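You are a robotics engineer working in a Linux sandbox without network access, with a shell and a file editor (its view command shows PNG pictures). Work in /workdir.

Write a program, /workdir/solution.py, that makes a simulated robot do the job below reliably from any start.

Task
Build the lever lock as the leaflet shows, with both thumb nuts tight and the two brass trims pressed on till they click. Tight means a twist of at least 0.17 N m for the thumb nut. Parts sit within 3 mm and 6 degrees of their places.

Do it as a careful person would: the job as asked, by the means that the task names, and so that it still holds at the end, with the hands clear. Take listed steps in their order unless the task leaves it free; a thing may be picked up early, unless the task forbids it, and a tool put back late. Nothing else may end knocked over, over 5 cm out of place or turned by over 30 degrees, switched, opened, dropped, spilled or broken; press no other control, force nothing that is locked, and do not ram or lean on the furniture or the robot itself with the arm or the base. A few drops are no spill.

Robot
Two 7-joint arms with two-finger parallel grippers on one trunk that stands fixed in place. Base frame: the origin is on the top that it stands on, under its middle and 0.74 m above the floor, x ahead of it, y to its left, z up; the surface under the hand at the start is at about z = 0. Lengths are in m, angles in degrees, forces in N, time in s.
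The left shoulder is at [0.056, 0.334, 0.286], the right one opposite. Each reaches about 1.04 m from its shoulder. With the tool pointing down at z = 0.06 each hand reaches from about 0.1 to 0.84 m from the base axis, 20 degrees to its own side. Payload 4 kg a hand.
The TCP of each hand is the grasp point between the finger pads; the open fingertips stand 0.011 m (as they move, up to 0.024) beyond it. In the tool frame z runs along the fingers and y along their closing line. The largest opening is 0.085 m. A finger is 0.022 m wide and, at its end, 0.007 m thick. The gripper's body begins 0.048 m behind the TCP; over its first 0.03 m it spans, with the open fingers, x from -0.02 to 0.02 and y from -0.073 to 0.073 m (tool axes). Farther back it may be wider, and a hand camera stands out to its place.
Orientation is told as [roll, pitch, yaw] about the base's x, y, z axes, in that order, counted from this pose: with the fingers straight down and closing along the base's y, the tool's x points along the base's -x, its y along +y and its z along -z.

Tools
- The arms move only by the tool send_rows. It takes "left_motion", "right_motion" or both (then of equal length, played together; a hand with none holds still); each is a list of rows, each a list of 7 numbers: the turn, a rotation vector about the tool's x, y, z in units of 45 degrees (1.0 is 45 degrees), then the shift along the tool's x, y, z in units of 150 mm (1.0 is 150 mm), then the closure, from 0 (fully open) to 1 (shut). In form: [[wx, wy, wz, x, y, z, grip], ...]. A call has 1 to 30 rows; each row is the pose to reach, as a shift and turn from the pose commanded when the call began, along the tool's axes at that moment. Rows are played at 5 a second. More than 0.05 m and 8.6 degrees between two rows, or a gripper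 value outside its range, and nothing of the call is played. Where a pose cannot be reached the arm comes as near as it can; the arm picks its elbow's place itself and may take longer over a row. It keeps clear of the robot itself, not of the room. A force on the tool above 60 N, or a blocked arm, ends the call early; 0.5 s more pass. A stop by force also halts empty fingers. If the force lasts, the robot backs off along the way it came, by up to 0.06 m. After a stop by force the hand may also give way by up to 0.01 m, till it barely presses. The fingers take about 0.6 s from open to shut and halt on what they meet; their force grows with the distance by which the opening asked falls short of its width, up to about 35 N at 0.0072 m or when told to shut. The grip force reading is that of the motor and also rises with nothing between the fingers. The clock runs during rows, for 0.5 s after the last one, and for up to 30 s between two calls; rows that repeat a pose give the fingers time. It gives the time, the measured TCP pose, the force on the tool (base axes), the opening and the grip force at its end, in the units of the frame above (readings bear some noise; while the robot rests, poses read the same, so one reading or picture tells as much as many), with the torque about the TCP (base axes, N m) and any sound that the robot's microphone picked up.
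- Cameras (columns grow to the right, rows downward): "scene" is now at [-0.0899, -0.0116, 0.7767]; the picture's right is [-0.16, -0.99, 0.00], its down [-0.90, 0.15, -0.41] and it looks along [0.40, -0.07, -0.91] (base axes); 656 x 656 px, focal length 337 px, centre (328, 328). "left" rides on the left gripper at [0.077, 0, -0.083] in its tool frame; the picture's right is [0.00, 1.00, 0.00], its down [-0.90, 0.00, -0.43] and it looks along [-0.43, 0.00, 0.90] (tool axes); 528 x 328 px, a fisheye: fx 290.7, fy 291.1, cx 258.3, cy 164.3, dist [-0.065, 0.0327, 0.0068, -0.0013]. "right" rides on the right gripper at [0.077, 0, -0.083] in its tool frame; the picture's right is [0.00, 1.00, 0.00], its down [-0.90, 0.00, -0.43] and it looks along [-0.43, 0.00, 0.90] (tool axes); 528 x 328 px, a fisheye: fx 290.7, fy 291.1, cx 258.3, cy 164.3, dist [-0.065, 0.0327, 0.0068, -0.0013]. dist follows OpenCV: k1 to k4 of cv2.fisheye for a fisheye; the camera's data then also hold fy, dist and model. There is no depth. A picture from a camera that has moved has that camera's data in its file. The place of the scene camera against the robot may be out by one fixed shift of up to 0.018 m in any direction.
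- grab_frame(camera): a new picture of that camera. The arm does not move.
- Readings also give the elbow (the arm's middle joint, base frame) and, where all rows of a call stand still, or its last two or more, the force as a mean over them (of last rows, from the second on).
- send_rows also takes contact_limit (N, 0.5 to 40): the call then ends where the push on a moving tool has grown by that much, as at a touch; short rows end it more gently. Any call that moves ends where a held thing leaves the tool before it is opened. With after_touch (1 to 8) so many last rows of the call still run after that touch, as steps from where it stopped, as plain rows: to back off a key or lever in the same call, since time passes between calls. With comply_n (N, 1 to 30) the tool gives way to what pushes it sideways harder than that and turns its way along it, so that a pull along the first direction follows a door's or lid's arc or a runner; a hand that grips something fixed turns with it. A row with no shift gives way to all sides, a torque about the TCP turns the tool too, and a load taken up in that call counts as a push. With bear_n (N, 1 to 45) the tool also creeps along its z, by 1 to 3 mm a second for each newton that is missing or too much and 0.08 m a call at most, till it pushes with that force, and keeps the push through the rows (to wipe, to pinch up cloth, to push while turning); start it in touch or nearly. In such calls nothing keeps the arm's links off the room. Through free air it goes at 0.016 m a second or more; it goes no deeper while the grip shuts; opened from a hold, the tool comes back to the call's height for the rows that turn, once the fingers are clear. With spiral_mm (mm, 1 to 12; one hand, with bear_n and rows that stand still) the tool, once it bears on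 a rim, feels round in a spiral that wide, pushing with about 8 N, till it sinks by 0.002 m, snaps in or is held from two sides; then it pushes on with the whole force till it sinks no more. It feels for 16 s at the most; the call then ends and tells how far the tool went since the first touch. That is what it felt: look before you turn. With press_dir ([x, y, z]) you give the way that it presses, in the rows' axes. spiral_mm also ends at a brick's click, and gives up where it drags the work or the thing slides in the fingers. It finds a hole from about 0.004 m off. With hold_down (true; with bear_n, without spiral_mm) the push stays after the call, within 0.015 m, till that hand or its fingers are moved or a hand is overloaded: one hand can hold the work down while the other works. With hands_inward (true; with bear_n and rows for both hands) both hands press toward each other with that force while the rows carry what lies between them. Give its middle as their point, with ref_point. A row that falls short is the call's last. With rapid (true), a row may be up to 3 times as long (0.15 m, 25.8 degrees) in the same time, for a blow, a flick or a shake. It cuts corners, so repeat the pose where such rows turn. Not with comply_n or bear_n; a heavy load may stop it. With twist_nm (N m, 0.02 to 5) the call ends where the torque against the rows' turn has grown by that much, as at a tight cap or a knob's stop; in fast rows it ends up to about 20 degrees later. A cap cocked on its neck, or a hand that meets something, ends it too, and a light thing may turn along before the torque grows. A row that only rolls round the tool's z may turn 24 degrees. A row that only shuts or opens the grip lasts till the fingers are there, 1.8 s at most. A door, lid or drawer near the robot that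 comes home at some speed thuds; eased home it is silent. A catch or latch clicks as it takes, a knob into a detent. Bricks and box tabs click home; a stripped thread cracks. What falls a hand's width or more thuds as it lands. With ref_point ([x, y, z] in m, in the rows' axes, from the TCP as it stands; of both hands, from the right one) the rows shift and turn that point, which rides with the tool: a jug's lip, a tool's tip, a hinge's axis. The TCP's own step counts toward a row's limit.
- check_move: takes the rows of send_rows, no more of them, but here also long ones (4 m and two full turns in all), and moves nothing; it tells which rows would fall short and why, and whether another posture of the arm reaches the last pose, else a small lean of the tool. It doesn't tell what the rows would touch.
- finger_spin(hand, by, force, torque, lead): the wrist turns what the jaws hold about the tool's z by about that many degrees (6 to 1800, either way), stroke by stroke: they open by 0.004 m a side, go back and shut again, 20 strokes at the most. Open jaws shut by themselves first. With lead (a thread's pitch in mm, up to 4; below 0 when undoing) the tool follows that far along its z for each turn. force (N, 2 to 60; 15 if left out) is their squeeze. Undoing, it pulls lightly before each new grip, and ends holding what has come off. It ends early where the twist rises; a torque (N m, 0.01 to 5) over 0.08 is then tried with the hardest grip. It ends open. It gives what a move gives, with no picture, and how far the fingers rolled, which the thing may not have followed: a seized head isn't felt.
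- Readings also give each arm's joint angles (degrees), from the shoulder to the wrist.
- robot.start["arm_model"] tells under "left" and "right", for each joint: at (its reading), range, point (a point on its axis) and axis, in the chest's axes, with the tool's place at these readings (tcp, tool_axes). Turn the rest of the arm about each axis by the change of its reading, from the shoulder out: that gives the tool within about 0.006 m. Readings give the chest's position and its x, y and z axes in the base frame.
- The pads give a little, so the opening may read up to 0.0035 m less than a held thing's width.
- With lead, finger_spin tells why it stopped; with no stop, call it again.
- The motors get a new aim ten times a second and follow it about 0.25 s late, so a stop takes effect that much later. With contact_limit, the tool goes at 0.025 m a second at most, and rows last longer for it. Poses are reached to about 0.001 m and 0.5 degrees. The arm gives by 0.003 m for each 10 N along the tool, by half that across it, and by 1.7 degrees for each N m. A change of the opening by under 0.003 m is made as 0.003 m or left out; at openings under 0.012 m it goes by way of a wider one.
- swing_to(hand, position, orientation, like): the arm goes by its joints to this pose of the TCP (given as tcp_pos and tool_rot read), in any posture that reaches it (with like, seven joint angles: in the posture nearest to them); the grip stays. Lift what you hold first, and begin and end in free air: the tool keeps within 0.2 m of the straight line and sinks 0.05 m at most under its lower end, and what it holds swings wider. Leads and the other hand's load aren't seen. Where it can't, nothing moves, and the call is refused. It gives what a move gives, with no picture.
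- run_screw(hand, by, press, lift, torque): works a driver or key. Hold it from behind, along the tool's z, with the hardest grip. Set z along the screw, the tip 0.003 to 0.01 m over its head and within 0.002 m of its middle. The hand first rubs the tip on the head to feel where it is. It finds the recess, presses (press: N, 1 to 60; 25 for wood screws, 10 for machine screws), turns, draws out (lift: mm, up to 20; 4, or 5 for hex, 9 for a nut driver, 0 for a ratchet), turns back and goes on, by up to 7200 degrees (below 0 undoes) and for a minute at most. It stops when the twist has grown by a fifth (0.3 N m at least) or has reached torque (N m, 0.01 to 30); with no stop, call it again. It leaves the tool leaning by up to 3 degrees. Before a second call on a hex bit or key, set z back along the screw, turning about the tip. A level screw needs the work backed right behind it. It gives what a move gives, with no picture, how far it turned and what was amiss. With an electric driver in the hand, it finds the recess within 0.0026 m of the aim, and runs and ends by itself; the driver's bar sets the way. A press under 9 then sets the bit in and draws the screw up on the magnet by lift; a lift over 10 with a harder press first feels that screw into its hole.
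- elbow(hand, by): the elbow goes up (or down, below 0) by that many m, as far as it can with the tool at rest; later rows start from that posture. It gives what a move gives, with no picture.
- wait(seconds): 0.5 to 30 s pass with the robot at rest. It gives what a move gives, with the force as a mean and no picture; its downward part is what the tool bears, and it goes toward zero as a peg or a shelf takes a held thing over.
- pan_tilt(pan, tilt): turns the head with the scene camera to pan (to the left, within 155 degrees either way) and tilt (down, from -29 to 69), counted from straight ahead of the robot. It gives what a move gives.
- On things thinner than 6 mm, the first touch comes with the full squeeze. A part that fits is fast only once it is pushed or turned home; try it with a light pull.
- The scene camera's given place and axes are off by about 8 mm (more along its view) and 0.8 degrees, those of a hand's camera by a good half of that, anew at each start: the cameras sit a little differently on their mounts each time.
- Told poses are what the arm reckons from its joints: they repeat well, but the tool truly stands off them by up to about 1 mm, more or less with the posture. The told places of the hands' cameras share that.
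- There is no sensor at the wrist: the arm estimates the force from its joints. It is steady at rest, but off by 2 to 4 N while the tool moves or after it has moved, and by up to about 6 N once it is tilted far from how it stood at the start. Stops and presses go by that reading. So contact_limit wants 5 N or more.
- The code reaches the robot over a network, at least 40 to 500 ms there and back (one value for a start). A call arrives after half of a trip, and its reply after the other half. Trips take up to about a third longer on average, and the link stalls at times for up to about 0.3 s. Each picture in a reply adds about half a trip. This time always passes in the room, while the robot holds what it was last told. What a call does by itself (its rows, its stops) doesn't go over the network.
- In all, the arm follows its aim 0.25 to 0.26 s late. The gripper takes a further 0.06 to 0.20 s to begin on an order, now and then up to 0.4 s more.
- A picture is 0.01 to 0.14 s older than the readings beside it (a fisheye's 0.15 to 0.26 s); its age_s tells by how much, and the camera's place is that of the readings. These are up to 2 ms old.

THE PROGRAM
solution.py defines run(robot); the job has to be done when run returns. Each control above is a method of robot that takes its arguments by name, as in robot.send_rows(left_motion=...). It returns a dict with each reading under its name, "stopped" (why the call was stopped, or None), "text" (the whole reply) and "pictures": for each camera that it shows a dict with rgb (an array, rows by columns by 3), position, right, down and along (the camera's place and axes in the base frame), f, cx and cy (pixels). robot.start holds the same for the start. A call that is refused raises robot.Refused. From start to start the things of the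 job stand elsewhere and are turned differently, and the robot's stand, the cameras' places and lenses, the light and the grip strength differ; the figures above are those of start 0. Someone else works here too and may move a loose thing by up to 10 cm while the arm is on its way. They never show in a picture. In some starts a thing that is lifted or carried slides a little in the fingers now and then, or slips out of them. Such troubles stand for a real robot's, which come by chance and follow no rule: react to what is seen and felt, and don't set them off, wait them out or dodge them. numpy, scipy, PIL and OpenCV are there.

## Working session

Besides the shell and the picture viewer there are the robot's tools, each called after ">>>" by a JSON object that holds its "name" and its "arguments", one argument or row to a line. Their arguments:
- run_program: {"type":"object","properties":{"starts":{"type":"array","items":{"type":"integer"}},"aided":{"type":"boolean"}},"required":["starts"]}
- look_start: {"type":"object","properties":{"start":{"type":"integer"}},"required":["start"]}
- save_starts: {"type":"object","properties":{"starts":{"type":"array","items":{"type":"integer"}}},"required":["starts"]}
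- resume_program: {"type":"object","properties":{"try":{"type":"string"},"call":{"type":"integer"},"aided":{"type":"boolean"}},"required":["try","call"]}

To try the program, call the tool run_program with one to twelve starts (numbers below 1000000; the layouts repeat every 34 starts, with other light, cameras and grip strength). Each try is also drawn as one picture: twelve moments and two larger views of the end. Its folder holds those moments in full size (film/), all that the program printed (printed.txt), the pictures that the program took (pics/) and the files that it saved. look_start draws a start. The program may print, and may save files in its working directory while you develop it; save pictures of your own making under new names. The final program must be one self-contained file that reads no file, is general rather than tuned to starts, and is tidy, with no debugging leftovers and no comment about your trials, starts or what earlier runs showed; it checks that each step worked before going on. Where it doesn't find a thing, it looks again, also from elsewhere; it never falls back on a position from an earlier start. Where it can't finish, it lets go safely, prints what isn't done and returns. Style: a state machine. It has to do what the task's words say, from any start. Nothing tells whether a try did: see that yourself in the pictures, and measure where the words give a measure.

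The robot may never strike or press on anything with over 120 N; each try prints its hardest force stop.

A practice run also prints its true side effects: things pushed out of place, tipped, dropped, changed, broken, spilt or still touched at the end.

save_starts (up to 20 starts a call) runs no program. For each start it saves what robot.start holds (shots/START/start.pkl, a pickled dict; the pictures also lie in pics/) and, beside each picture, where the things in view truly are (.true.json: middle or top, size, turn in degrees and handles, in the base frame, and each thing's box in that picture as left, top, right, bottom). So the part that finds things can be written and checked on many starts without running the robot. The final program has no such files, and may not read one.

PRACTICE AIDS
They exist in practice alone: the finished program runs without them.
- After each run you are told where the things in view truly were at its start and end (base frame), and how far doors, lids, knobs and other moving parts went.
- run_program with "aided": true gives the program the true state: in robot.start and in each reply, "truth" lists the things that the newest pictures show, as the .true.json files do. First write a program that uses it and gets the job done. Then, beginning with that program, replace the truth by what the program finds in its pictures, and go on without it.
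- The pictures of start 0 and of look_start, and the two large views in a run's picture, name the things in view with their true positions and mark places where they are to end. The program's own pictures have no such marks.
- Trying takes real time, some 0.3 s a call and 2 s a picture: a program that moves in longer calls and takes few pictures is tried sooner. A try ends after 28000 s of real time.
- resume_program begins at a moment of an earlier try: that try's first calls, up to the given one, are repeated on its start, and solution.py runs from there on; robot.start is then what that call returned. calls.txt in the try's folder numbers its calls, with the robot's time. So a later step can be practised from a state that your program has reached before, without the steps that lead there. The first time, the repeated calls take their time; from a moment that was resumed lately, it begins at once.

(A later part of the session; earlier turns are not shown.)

```bash
cd /workdir; sed -n 270,510p src/80_job.py
```

```text
        put = self.planner.stand(self.plan, self.seat(self.bench.case), seat=True)
        if not put:
            return self.set_down
        self.plan = self.plan._replace(put=put)
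        return self.carry

    def rolled(self):
        """Whether the knob's faceted head has rolled between the pads since it was gauged, as their opening tells."""
        return self.kind is KNOB and abs(self.arm.opening - self.gauged) > 0.25 and self.tries["gauge"] < 5

    # Putting it in its place

    def carry(self):
        arm, put = self.arm, self.plan.put
        points = np.r_[apply(put.pose, self.kind.shape.points), apply(put.tool, hand_points(self.plan.width))]
        self.entry = max(4, -Relief(put.pose[:3, 3], self.bench.things(self.part)).headroom(points, 3))
        self.goal, self.held = put.pose, self.plan.held
        above = shift(z=self.entry + 6) @ put.pose @ inverse(self.plan.held)
        turns = strokes(put.pose, put.tool) if self.plan.final and self.kind is NUT else []
        self.cell.bring(arm, [above, put.tool, *turns], apply(inverse(put.tool), points), self.bench.things(self.part))
        arm.move(above, step=6)
        self.tries["insert"] = 0
        return self.align if self.plan.final else self.insert

    def align(self):
        """Measures the case and the held part in one picture, so that the camera's own errors cancel."""
        if self.rolled():
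            return self.gauge
        arm, plan = self.arm, self.plan
        picture = arm.look()
        held = see_held(picture, self.kind, self.held, 0.05 if self.tries["insert"] else 0.25)
        case, borne_out = see_case(picture, self.bench.case, 0, [(self.kind.shape, arm.tool @ held)], self.bench.assembly())
        grip = shift(z=tip_depth(arm.opening) - 5); change = inverse(grip) @ held @ inverse(self.held) @ grip
        note("align", borne_out, (inverse(self.bench.case) @ case)[:3, 3], "held", change[:3, 3], rotation_vector(change))
        show(picture, [(self.bench.assembly(), case), (self.kind.shape, arm.tool @ held)])
        if borne_out < 0.25 or np.any(apart(case, self.bench.case) > (4, 2)):
            case = self.bench.case
        self.plan = plan._replace(held=held)
        if np.any(apart(inverse(held), inverse(self.held)) > (2.5, 4)):
            self.held = held
            self.count("follow its slides", 8)
            put = self.planner.stand(self.plan, self.seat(self.bench.case), seat=True)
            note("slid", put and put.cost)
            if not put:
                return self.set_down
            self.plan = self.plan._replace(put=put)
            arm.load = load_of(self.kind, held)
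            if np.any(apart(put.tool, plan.put.tool) > (15, 20)):
                return self.carry
        twin = inverse(self.seat(self.bench.case)) @ self.plan.put.pose
        self.goal = level(self.seat(case), self.seat(case)[2, 3]) @ twin
        return self.insert

    def insert(self):
        """Lowers the part by feel. Where it does not go in, it is measured anew, and then tried a little to each side."""
        arm, failures = self.arm, self.tries["insert"]
        aside = ((0, 0), (0, 0), (1.2, 0), (-1.2, 0), (0, 1), (0, -1), (2.4, 0), (-2.4, 0), (3.6, 0), (-3.6, 0))
        self.goal = shift(*apply(turn(z=yaw_of(arm.aim @ DOWN)), [*aside[failures], 0])) @ self.goal
        target = self.goal @ inverse(self.plan.held)
        berth = self.kind.berth * self.plan.final * self.bench.case[:3, 0]
        above = shift(*berth + (self.entry + 2) * UP) @ target
        arm.move(above, step=4)
        self.cell.sounds.discard("snap")
        if not berth.any() or arm.feel(shift(z=2) @ target):
            arm.feel(shift(z=-2) @ target)
        note("insert", (inverse(self.bench.case) @ arm.tool - inverse(self.bench.case) @ target)[:3, 3], arm.read("ft_force"))
        if not self.plan.final:
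            return self.release
        gap = arm.tool[2, 3] - target[2, 3]
        if gap > self.kind.slack:
            self.tries["insert"] += 1
            arm.move(shift(z=4) @ above, step=4)
            if self.tries["insert"] == (4 if self.kind is COVER else len(aside)):
                raise Trouble("it does not go into its place")
            if arm.opening > arm.gripped + 0.3 and self.kind is not KNOB:
                raise Trouble("it has tipped between the pads")
            return self.gauge if self.kind is KNOB and self.tries["insert"] == 4 and self.tries["gauge"] < 3 else self.align
        if self.kind is NUT and gap < 3:
            arm.move(shift(z=4) @ above, step=4)
            self.plan = self.plan._replace(held=self.plan.held @ NUT.turned(x=180))
            raise Trouble("it slides down its stud, so it is upside down")
        return self.screw if self.kind is NUT else self.release

    def screw(self):
        """Runs the nut down in strokes round its stud, until the fingers slip on it under a firm twist."""
        arm, seated = self.arm, self.goal @ inverse(self.plan.held)
        height, half = arm.tool[2, 3] - seated[2, 3], STROKE / 2

        def sweep(start, end, z):
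            return [about(self.goal, yaw) @ shift(z=z) @ seated for yaw in np.linspace(start, end, 13)]

        arm.play(sweep(0, -half, height - 1.5))
        arm.load, arm.gripped = NO_LOAD, None
        idle, firm = [0.0], 0
        while firm < 3 and height > -3:
            back, onward = sweep(-half, half, max(height, 0)), sweep(half, -half, max(height, 0) - 0.3)
            arm.play([arm.aim, *back, back[-1], *onward], [self.plan.put.opening] * 14 + [0] * 14)
            if not arm.holds(self.plan.width):
                break
            height -= STROKE / 360 * PITCH
            firm += arm.twist - np.median(idle) > TIGHT and height < 3
            idle += [arm.twist] * bool(height > 3)
            note("~stroke", height, arm.twist, yaw_of(arm.tool @ inverse(arm.aim)), arm.read("wrist_torque")[2], arm.read("ft_force"), arm.opening)
        if firm < 3:
            arm.open(self.plan.put.opening)
            self.doubt(shift(z=max(height, 0)) @ self.goal)
            raise Trouble("it did not run down tight")
        note("tight", height)
        return self.release

    def release(self):
        arm, part, put = self.arm, self.part, self.plan.put
        arm.play([arm.tool if self.kind.drop else arm.aim])
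        arm.open(put.opening)
        self.placed, self.pressed = self.plan.final, self.kind in TRIMS and "snap" in self.cell.sounds
        part.pose, part.eye, part.views = put.pose, put.pose[:3, 3] + 300 * UP, []
        if not self.plan.final and self.kind.tilt(put.pose) > 12:
            self.planner.tumbled.append(-put.pose[2, :3])
            arm.move(shift(*15 * way_out(arm.aim)[:2]) @ arm.aim, step=3)
        hover, opening = self.hover(arm.aim, 45, put.opening)
        arm.move(backed(arm.aim, 15), step=4)
        arm.move(hover, step=12)
        if self.plan.final:
            part.pose = shift(z=-self.kind.drop) @ put.pose
            arm.open(opening)
            return self.inspect
        self.count("take it anew", 14)
        return self.doubt(put.pose) if part.strayed else self.choose

    def inspect(self):
        """Looks whether the part sits in its place. A nut that came tight, a trim that clicked and a key that went down do."""
        kind, place = self.step
        if self.settle(place if kind in FELT or self.pressed else self.bench.sits([self.arm.look()], kind, place)):
            return self.accept
        self.count("get it to sit right", 4)
        return self.doubt(self.part.pose)

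    def settle(self, place):
        """Notes where in the case the part sits; tells whether it does."""
        self.goal = place
        return place is not None

    def accept(self):
        self.part.pose = self.bench.case @ self.goal
        return self.press if self.kind in TRIMS and not self.pressed else self.note_done

    def press(self):
        """Pushes the trim with the fingertips, harder and harder, until it clicks."""
        pokes = self.planner.pokes([self.arm, self.cell.other(self.arm)], Part(self.kind, shift(z=-0.5) @ self.bench.case @ self.goal))
        arm, tool = next((poke for poke in pokes if all(apart(poke[1], old)[1] > 55 for old in self.poked[-3:])), pokes[0])
        above = shift(z=12) @ tool
        self.cell.travel(arm, [raised(above), tool])
        arm.move(above, POKE, step=15, rest=1)
        arm.feel(shift(z=-4) @ tool)
        self.cell.sounds.discard("snap")
        self.poked.append(tool)
        touch = arm.aim
        while "snap" not in self.cell.sounds and length(arm.read("ft_force")) < 53 and touch[2, 3] - arm.aim[2, 3] < 32:
            note("~push", touch[2, 3] - arm.aim[2, 3], arm.read("ft_force"), (arm.tool - tool)[:3, 3], arm.opening)
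            if arm.move(shift(z=-3 if length(arm.read("ft_force")) < 44 else -1.2) @ arm.aim, step=1, rest=1):
                break
        note("press", self.cell.sounds, arm.read("ft_force"), (arm.tool - tool)[:3, 3], 180 - tilt_of(tool))
        arm.move(above, step=5)
        arm.rise()
        if "snap" not in self.cell.sounds:
            if len(self.poked) < 8:
                return self.press
            self.flaws.append(f"the {self.kind.name} did not click")
        return self.note_done

    def note_done(self):
        self.bench.fitted.append((self.kind, self.goal))
        self.bench.replace(self.part)
        self.bench.strayed, self.lost, self.placed, self.pressed = None, None, False, False
        self.bench.add([])
        for notes in self.tries, self.poked, self.planner.failed, self.planner.tumbled:
            notes.clear()
        return self.choose

    # Troubles, and the end

    def note_slip(self):
        pose = self.arm.tool @ self.plan.held
        fall = Relief(pose[:3, 3], self.bench.things(self.part)).headroom(apply(pose, self.kind.shape.points))
        self.doubt(shift(z=-max(fall, 0)) @ pose)
        self.count("hold it", 8)
        self.back_off()
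        return self.choose

    def back_off(self):
        self.arm.move(backed(self.arm.tool, 20), step=5)
        self.arm.rise()

    def recover(self):
        self.count("get over troubles", 10)
        if self.plan is None:
            return self.choose if self.bench else self.find_case
        self.tries[self.arm.side] += 1
        self.planner.failed.append((self.plan.put if self.arm.gripped else self.plan.take).tool)
        if self.arm.gripped:
            return self.set_down
        self.back_off()
        if self.tries["get over troubles"] > 1:
            self.cell.stand_back(self.bench.case[:3, 3] + 200 * UP)
        return self.choose

    def set_down(self):
        plan = self.planner.way_down(self.plan)
        if not plan:
            raise Stuck("there is no place to set it down")
        self.plan, self.part.strayed = plan, True
        return self.carry

    def pass_over(self):
        """Goes on after a part that was felt to go down into its place, and that no picture shows to be off it."""
        self.flaws.append(f"the {self.kind.name} may not sit right")
        self.goal = self.step[1]
        return self.note_done

    def give_up(self):
        for arm in self.cell.arms:
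            with contextlib.suppress(Trouble):
                if arm.gripped:
                    arm.feel(shift(z=-arm.aim[2, 3]) @ arm.aim, step=3)
                    arm.open(arm.opening + 6)
            with contextlib.suppress(Trouble):
                arm.rise()
        left = STEPS[len(self.bench.fitted):] if self.bench else STEPS
        print("Not done:", ", ".join(kind.name for kind, _ in left))

    def finish(self):
        for arm in self.cell.arms:
            arm.rise()
        if "pop" in self.cell.sounds:
            self.flaws.append("a trim was heard to come off")
        print("Not done: " + ", ".join(self.flaws) if self.flaws else "The lock is built.")


def run(robot):
    job = Job(robot)
    job.run(job.find_case)
```

```bash
cd /workdir; cat src/60_arm.py; cat dev/r_knob.py; cat dev/r_dev.py
```

```text
# ----------------------------------------------------------------------------------------------
# The robot's controls
# ----------------------------------------------------------------------------------------------

class Arm:
    def __init__(self, cell, side):
        self.cell, self.side = cell, side
        self.limb = Limb(cell.reading["arm_model"][side], np.array(cell.reading["chest position"]))
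        self.aim, self.asked_opening = self.tool, WIDE
        self.mount, self.frames = CAMERA_MOUNT, []
        self.load, self.gripped = NO_LOAD, None
        self.lens = self.picture(cell.reading["pictures"][side])

    def read(self, name):
        return np.array(self.cell.reading[f"{self.side}_{name}"], float)

    @property
    def tool(self):
        pose = shift(*self.read("tcp_pos") * 1000)
        pose[:3, :3] = Rotation.from_euler("xyz", self.read("tool_rot"), degrees=True).as_matrix()
        return pose @ DOWN

    @property
    def opening(self):
        return float(self.read("width")) * 1000

    @property
    def joints(self):
        return self.read("joint angles")

    @property
    def twist(self):
        """The torque round the upright on the hand, in N m: the mean of its reading and of what the arm's give tells."""
        return (self.read("wrist_torque")[2] + yaw_of(self.tool @ inverse(self.aim)) / 1.7) / 2

    @property
    def balls(self):
        return arm_balls(self.limb, self.joints, self.load)

    def play(self, poses, opening=None, **options):
        """Plays one row for each pose, with one opening or one for each; tells why the call was stopped, if it was."""
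        openings = np.broadcast_to(self.asked_opening if opening is None else opening, len(poses))
        self.asked_opening = float(openings[-1])
        steps = [inverse(self.aim) @ pose for pose in poses]
        rows = np.c_[[rotation_vector(step) / 45 for step in steps], [step[:3, 3] / 150 for step in steps],
                     np.clip(1 - openings / WIDE, 0, 1)].tolist()
        reply = self.cell.call("send_rows", **{f"{self.side}_motion": rows}, **options)
        stopped = reply["stopped"] or ("out of reach" in reply["text"] and "out of reach")
        if stopped and "row's line" in stopped:
            way = poses[-1][:3, 3] - self.aim[:3, 3]
            self.aim = between(self.aim, poses[-1], (self.tool[:3, 3] - self.aim[:3, 3]) @ way / (way @ way + 1e-9))
        else:
            self.aim = self.tool if stopped else poses[-1]
        self.check_grip(reply)
        return stopped

    def check_grip(self, reply):
        if self.gripped and ("left the tool" in (reply["stopped"] or "") or self.opening < 2):
            self.load, self.gripped = NO_LOAD, None
            raise Slipped(f"it slipped out of the {self.side} hand")
        if self.gripped and self.opening < self.gripped - 3.5:
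            self.gripped = self.opening
            raise Trouble(f"it has turned in the {self.side} hand")

    def move(self, target, opening=None, step=45.0, rest=0, **options):
        """Goes straight to the target, `step` mm a row."""
        start, change = self.aim, inverse(self.aim) @ target
        count = int(max(length(change[:3, 3]) / step, length(rotation_vector(change)) / 8)) + 1
        poses = [between(start, target, (row + 1) / count) for row in range(count)] + [target] * rest
        for first in range(0, len(poses), 30):
            stopped = self.play(poses[first:first + 30], opening, **options)
            if stopped:
                return stopped
        return None

    def feel(self, target, step=1.2):
        """Goes gently toward the target, until something stops it twice; tells whether it got there."""
        return any(not self.move(target, step=step, contact_limit=6) or length((self.aim - target)[:3, 3]) < 1.5 for _ in range(2))

    def open(self, opening=WIDE):
        self.load, self.gripped = NO_LOAD, None
        if opening != self.asked_opening:
            self.play([self.aim] * 3, opening)

    def close_on(self, width):
        """Shuts the fingers; tells whether they met something of this width."""
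        self.play([self.aim] * 3, 0)
        return self.holds(width)

    def holds(self, width):
        return abs(self.opening - width + 0.5) < 2.5

    def swing(self, joints, tool=None, halvings=3):
        """Goes by the joints to this posture. A swing that is refused is made in halves or, if it is short, in rows."""
        tool = self.limb.frames(joints)[2] if tool is None else tool
        angles = Rotation.from_matrix((tool @ DOWN)[:3, :3]).as_euler("xyz", degrees=True)
        try:
            reply = self.cell.call("swing_to", hand=self.side, position=(tool[:3, 3] / 1000).tolist(),
                                   orientation=angles.tolist(), like=joints.tolist())
        except NoWay:
            if np.abs(joints - self.joints).max() > 25 and halvings:
                self.swing((joints + self.joints) / 2, None, halvings - 1)
                return self.swing(joints, tool, halvings - 1)
            if np.abs(joints - self.joints).max() > 25:
                raise
            stopped = self.move(tool, step=15, contact_limit=15)
        else:
            stopped = reply["stopped"]
            self.aim = self.tool if stopped else tool
            self.check_grip(reply)
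        if stopped or length(self.tool[:3, 3] - tool[:3, 3]) > 15:
            raise Trouble(f"the {self.side} arm was stopped on its way")

    def rise(self):
        above = raised(self.aim, self.load)
        above = self.cell.room.aloft(above, self.load) if self.cell.room else above
        if above[2, 3] > self.aim[2, 3] + 3:
            self.move(above, step=25)

    def picture(self, frame):
        """The frame as a picture from this hand; the first ones with open fingers also place the camera."""
        if self.opening > WIDE - 0.6 and len(self.frames) < 8:
            mount, worth = measure_mount([*self.frames, frame], self.mount if self.frames else None)
            if worth > 0.62:
                self.mount, self.frames = mount, [*self.frames, frame]
        picture = Picture(frame, self.side, self.tool, self.opening)
        picture.pose = self.tool @ self.mount
        return picture

    def look(self):
        time.sleep(0.3)
        picture = self.picture(self.cell.call("grab_frame", camera=self.side)["pictures"][self.side])
        picture.balls = np.r_[self.balls[:12], self.cell.other(self).balls]
        return picture


class Cell:
    """The robot with both arms, in its room."""

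    def __init__(self, robot):
        self.robot, self.reading = robot, robot.start
        self.arms = [Arm(self, side) for side in ("left", "right")]
        self.room, self.sounds = None, set()

    def call(self, name, **arguments):
        try:
            reply = getattr(self.robot, name)(**arguments)
        except self.robot.Refused as refusal:
            raise NoWay(f"{name} was refused: {refusal}") from None
        if "left_tcp_pos" in reply:
            self.reading = reply
        self.sounds.update(line[6:].strip() for line in reply["text"].splitlines() if line.startswith("heard:"))
        return reply

    def other(self, arm):
        return self.arms[arm is self.arms[0]]

    def travel(self, arm, tools, roomy=False):
        """Takes the hand to the first pose, in a posture from which it can go straight on to the others."""
        for first in self.room.aloft(tools[0], arm.load), tools[0]:
            if path := self.room.stance(arm.limb, [first, *tools], roomy):
                break
        else:
            raise NoWay(f"the {arm.side} hand does not reach there")
        arm.rise()
        stops = self.clear_route(arm, path)
        for joints in stops[:-1]:
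            arm.swing(joints)
        arm.swing(stops[-1], first)
        if first[2, 3] > tools[0][2, 3]:
            arm.move(tools[0], step=15, contact_limit=12)

    def clear_route(self, arm, path):
        """Postures that lead the arm to the path's start. The other arm makes way, or else is passed where it stands."""
        other, there = self.other(arm), np.concatenate([arm_balls(arm.limb, joints) for joints in path])
        route = self.room.route(arm.limb, arm.joints, path[0], arm.load)
        if route and self.make_way(other, np.r_[route[1], there]):
            return route[0]
        if self.make_way(other, there) or (self.make_way(arm, other.balls[4:] + (0, 0, 0, 60)) and self.make_way(other, there)):
            if route := self.room.route(arm.limb, arm.joints, path[0], arm.load, other.balls):
                return route[0]
        raise NoWay(f"the {arm.side} hand finds no way there")

    def passes(self, arm, tool):
        """Whether the arm can go straight to this pose from where it is, clear of the room and the other arm."""
        joints = arm.joints
        for share in np.linspace(0.2, 1, 5):
            joints = arm.limb.solve(joints, between(arm.aim, tool, share))
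            balls = arm_balls(arm.limb, joints, arm.load)
            if not arm.limb.easy(joints) or min(self.room.gap(balls), ball_gap(balls, self.other(arm).balls) - 15) < 8:
                return False
        return True

    def bring(self, arm, tools, points, things):
        """Like `travel`, for a hand whose load, with these points, is to stay low over the things on the bench."""
        path = self.room.stance(arm.limb, tools)
        ends = np.array([arm.aim[:3, 3], tools[0][:3, 3]])
        relief = Relief(ends.mean(0), things, length(ends[1] - ends[0]) / 2 + 350)
        route = path and self.room.skim(arm.limb, arm.joints, path[0], arm.load, points, relief)
        if not route or not self.make_way(self.other(arm), np.concatenate([route[1], *(arm_balls(arm.limb, joints) for joints in path)])):
            note("high carry")
            return self.travel(arm, [raised(tools[0], arm.load), *tools])
        stops = route[0]
        arm.move(shift(z=max(0, arm.limb.frames(stops[0])[2][2, 3] - arm.aim[2, 3])) @ arm.aim, step=8)
        for joints in stops[1:]:
            arm.swing(joints)

    def make_way(self, arm, swept):
        """Parks the arm clear of the swept balls, if it is among them; tells whether it is clear now."""
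        enough = min(35, ball_gap(arm.balls[:1], swept) - 8)
        if ball_gap(arm.balls, swept) > enough:
            return True
        arm.rise()
        spots = []
        for bearing, radius, height in itertools.product(range(-160, 161, 16), (130, 200, 300, 420, 560), (340, 480)):
            joints = self.room.tucked(arm.limb, np.r_[bearing, 20, 0, 90, 0, 70, arm.joints[6]], radius, height)
            balls = arm_balls(arm.limb, joints, arm.load)
            gap = ball_gap(balls, swept)
            if gap > enough and self.room.gap(balls) > 20 and arm.limb.within(joints):
                behind = any(self.room.gap(arm_balls(arm.limb, share)) < 0 for share in np.linspace(joints, [0, *joints[1:]], 12))
                spots.append((np.abs(joints - arm.joints).max() - 0.4 * min(gap, 250) + 150 * behind, joints))
        spots = [joints for _, joints in sorted(spots, key=lambda spot: spot[0])]
        for joints, effort in (*zip(spots[:20], itertools.repeat(0)), *zip(spots[:9:4], itertools.repeat(1000))):
            route = self.room.route(arm.limb, arm.joints, joints, arm.load, self.other(arm).balls, effort)
            if route:
                for stop in route[0]:
                    arm.swing(stop)
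                return True
        return False

    def stand_back(self, point):
        """Takes each arm away from the point and from the other arm, as far as that can be done."""
        for arm in self.arms:
            with contextlib.suppress(NoWay):
                self.make_way(arm, np.r_[[[*point, 200]], self.other(arm).balls[4:] + (0, 0, 0, 60)])


def _true():
    t = _G['last'].get('truth'); things = t['things'] if isinstance(t, dict) else t
    return next((x for x in things or [] if 'spindle knob' in x['name']), None)

def _experiment(robot):
    start = int(os.getcwd().split('start')[-1]); rng = np.random.default_rng(start)
    job = Job(robot); _G['job'] = job
    state = job.find_case
    while state != job.choose: state = state()
    bench = job.bench; places = dict(STEPS); data = []
    Job.step = property(lambda self: (KNOB, places[KNOB]))
    for cycle in range(3):
        job.tries.clear(); job.lost = None
        try:
            state = job.choose
            while state != job.approach: state = state()
            arm = job.arm
            if cycle == 0:
                yaw0 = yaw_of(job.plan.take.tool @ DOWN)
                for k in range(5):
                    tool = planar(*job.part.middle[:2], 0, yaw0 + 22.5 * (k - 2)) @ tool_at((75, 0, 85), 0, 25)
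                    try: job.cell.travel(arm, [raised(tool), tool])
                    except NoWay as e: note('no view', e); continue
                    arm.open()
                    if Relief(tool[:3, 3], bench.things()).headroom(apply(tool, hand_points(WIDE)), 6) > 5: arm.move(tool, step=15)
                    p = arm.look(); data.append(dict(what='bench', cycle=cycle, pic=p, true=_true(), pose=job.part.pose))
            while state != job.carry:
                state = state()
            arm = job.arm; base = arm.aim
            for k, (z, yaw) in enumerate(((0, 0), (40, 0), (60, 40), (60, -40), (60, 0))):
                tool = about(base, yaw) @ shift(z=z) @ base
                if not job.cell.room.stance(arm.limb, [arm.aim, tool]): continue
                arm.move(tool, step=15)
                p = arm.look(); data.append(dict(what='hand', cycle=cycle, pic=p, true=_true(), pose=arm.tool @ job.plan.held))
            _dump(data, 'knob.pkl')
            plan = job.planner.way_down(job.plan)
            job.plan = plan; state = job.carry
            while state != job.choose: state = state()
            job.part.pose = job.part.pose @ turn(z=rng.uniform(-45, 45) if cycle else rng.uniform(-15, 15))
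            Bench.recognise = lambda self, picture, kind, point, old=Bench.recognise: old(self, picture, kind, point) if kind is not KNOB else Part(kind, np.eye(4), 0.0)
            Bench.track = lambda self, picture, part, old=Bench.track: old(self, picture, part) if part.kind is not KNOB else Part(KNOB, fit([picture], KNOB_HEAD, part.pose, [3, 3, 0, 0, 0, 0]), 0.8, picture.eye)
        except (Trouble, Stuck) as e:
            note('skip', e); break
    _dump(data, 'knob.pkl')

def run(robot):
    _G['robot'] = robot
    try: _experiment(robot)
    except Exception: note(traceback.format_exc()); print(traceback.format_exc()[-900:])


# ---- development harness ----
import pickle, glob, os, json, traceback
np.set_printoptions(precision=2,suppress=True,linewidth=200)
_G=dict(n=0,calls=0,pic=0,job=None,state='')
_KINDS={K.name:K for K in [s[0] for s in STEPS]+BOARDS}
def _fmt(a):
    if isinstance(a,(float,np.floating)): return '%.2f'%a
    if isinstance(a,np.ndarray): return '['+' '.join('%.2f'%x for x in a.ravel())+']'
    return str(a)
def note(*a):
    with open('log.txt','a') as f: f.write('%d %.0fs '%(_G['calls'],_G.get('t',0))+' '.join(map(_fmt,a))+'\n')
def show(pic,items,s=3):
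    im=cv2.resize(np.ascontiguousarray(pic.rgb[:,:,::-1]),None,fx=s,fy=s,interpolation=cv2.INTER_CUBIC)
    for k,(sh,T) in enumerate(items):
        idx,_=pic.visible(sh,T,[o for o in items if o[0] is not sh])
        for q in pic.project(apply(T,sh.points[idx]))*s+(s-1)/2:
            cv2.circle(im,tuple(np.round(q*16).astype(int)),9,[(0,255,0),(255,0,255),(0,0,255),(255,255,0)][k%4],-1,cv2.LINE_AA,4)
    cv2.imwrite('o%03d_%s.jpg'%(_G['pic'],_G['state']),cv2.rotate(im,cv2.ROTATE_180),[1,88])
class _P(pickle.Pickler):
    def persistent_id(self,o):
        if isinstance(o,Kind): return ('K',o.name)
        if o is _G['robot']: return ('R',)
        if isinstance(o,type) and globals().get(o.__name__) is o and o.__module__==Job.__module__: return ('T',o.__name__)
        if isinstance(o,Shape):
            for k,v in globals().items():
                if v is o: return ('T',k)
            for k,v in _KINDS.items():
                if v.shape is o: return ('S',k)
    def reducer_override(self,o):
        if isinstance(o,Picture):
            d={k:v for k,v in vars(o).items() if k in('camera','tool','opening','fingers','rgb','focal','centre','fisheye','told','pose','balls')}
            d['tints']={}
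            return object.__new__,(Picture,),d
        return NotImplemented
class _U(pickle.Unpickler):
    def persistent_load(self,p):
        return _KINDS[p[1]] if p[0]=='K' else _G['robot'] if p[0]=='R' else _KINDS[p[1]].shape if p[0]=='S' else globals()[p[1]]
Picture.image=functools.cached_property(lambda s:s.rgb.astype(np.float32)); Picture.image.__set_name__(Picture,'image')
def _dump(o,f):
    with open(f,'wb') as h: _P(h).dump(o)
def _load(f):
    with open(f,'rb') as h: return _U(h).load()
_call=Cell.call
def _logged(self,name,**k):
    try: r=_call(self,name,**k)
    except NoWay as e: note('REFUSED',name,e,{a:np.round(b,3).tolist() if a!='hand' else b for a,b in k.items() if 'motion' not in a}); raise
    finally: _G['calls']+=1
    _G['t']=r.get('time_s',_G.get('t',0)); _G['last']=r
    extra=[l for l in r.get('text','').split('\n') if not l.startswith(('left','right','time_s','chest','head pan','taken','stopped','strokes','fingers rolled'))]
    if r.get('stopped') and 'as much as was asked' not in r['stopped'] or extra: note('!!',name,r.get('stopped'),extra)
    with open('text.txt','a') as f: f.write('#%d %s %s\n%s\n'%(_G['calls'],name,{a:b for a,b in k.items() if 'motion' not in a},r.get('text','')))
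    return r
Cell.call=_logged
_play=Arm.play
def _played(self,poses,*a,**k):
    r=_play(self,poses,*a,**k)
    with open('aims.txt','a') as f: f.write(json.dumps([_G['calls'],self.side,bool(r),poses[-1].tolist(),self.tool.tolist(),self.joints.tolist(),self.read('ft_force').tolist()])+'\n')
    return r
Arm.play=_played
_look=Arm.look
def _saved(self):
    p=_look(self); _G['pic']+=1; _dump(p,'p%03d_%s.pkl'%(_G['pic'],_G['state'])); return p
Arm.look=_saved
def _key(r): return '%.4f_%.4f_%.1f'%(sum(r['left_tcp_pos']),sum(r['right_tcp_pos']),r['time_s'])
def _hook(job,state):
    _G['state']=state.__name__; _G['job']=job
    if _G.get('last') and job.bench:
        keep=job.cell.reading; job.cell.reading={k:v for k,v in keep.items() if k not in('pictures','truth')}
        os.makedirs('st',exist_ok=True); f='st/%s.pkl'%_key(keep)
        if not os.path.exists(f): _dump((job,state.__name__,_G['calls'],_G['pic']),f)
        job.cell.reading=keep
    note('>>',state.__name__,len(job.bench.fitted) if job.bench else '')
def _wrap(name):
    f=getattr(Job,name)
    @functools.wraps(f)
    def g(self,*a):
        if _G.get('depth'): return f(self,*a)
        _hook(self,g); t0=time.process_time(); _G['depth']=1
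        try:
            if STOP(self,name): return None
            return f(self,*a)
        except (Trouble,Stuck) as e: note('TROUBLE',name,e); raise
        except Exception: note('EXCEPTION',traceback.format_exc()); raise
        finally:
            _G['depth']=0
            if time.process_time()-t0>8: note('cpu',time.process_time()-t0)
    setattr(Job,name,g)
def STOP(job,name): return False
_run=run
def run(robot):
    _G['robot']=robot
    for n in STATES: _wrap(n)
    try:
        if robot.start['time_s']>0.5:
            num=lambda k:np.array(list(map(float,k.split('_'))))*(100,100,1)
            f=min(sorted(glob.glob('/workdir/runs/*_%s/st/*.pkl'%os.getcwd().split('_')[-1]),reverse=True),key=lambda f:round(length(num(os.path.basename(f)[:-4])-num(_key(robot.start))),1))
            note('key',_key(robot.start))
            job,name,_G['calls'],_G['pic']=_load(f); job.cell.reading=robot.start; note('resumed',f)
            job.run(RESUME(job,name))
        else: _run(robot)
    except Exception: note(traceback.format_exc()); print(traceback.format_exc()[-600:])
def RESUME(job,name): return getattr(job,name)
STATES='find_case survey seek examine accept note_slip pass_over choose approach grasp gauge carry align insert screw press release inspect note_done recover set_down give_up finish'.split()
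```

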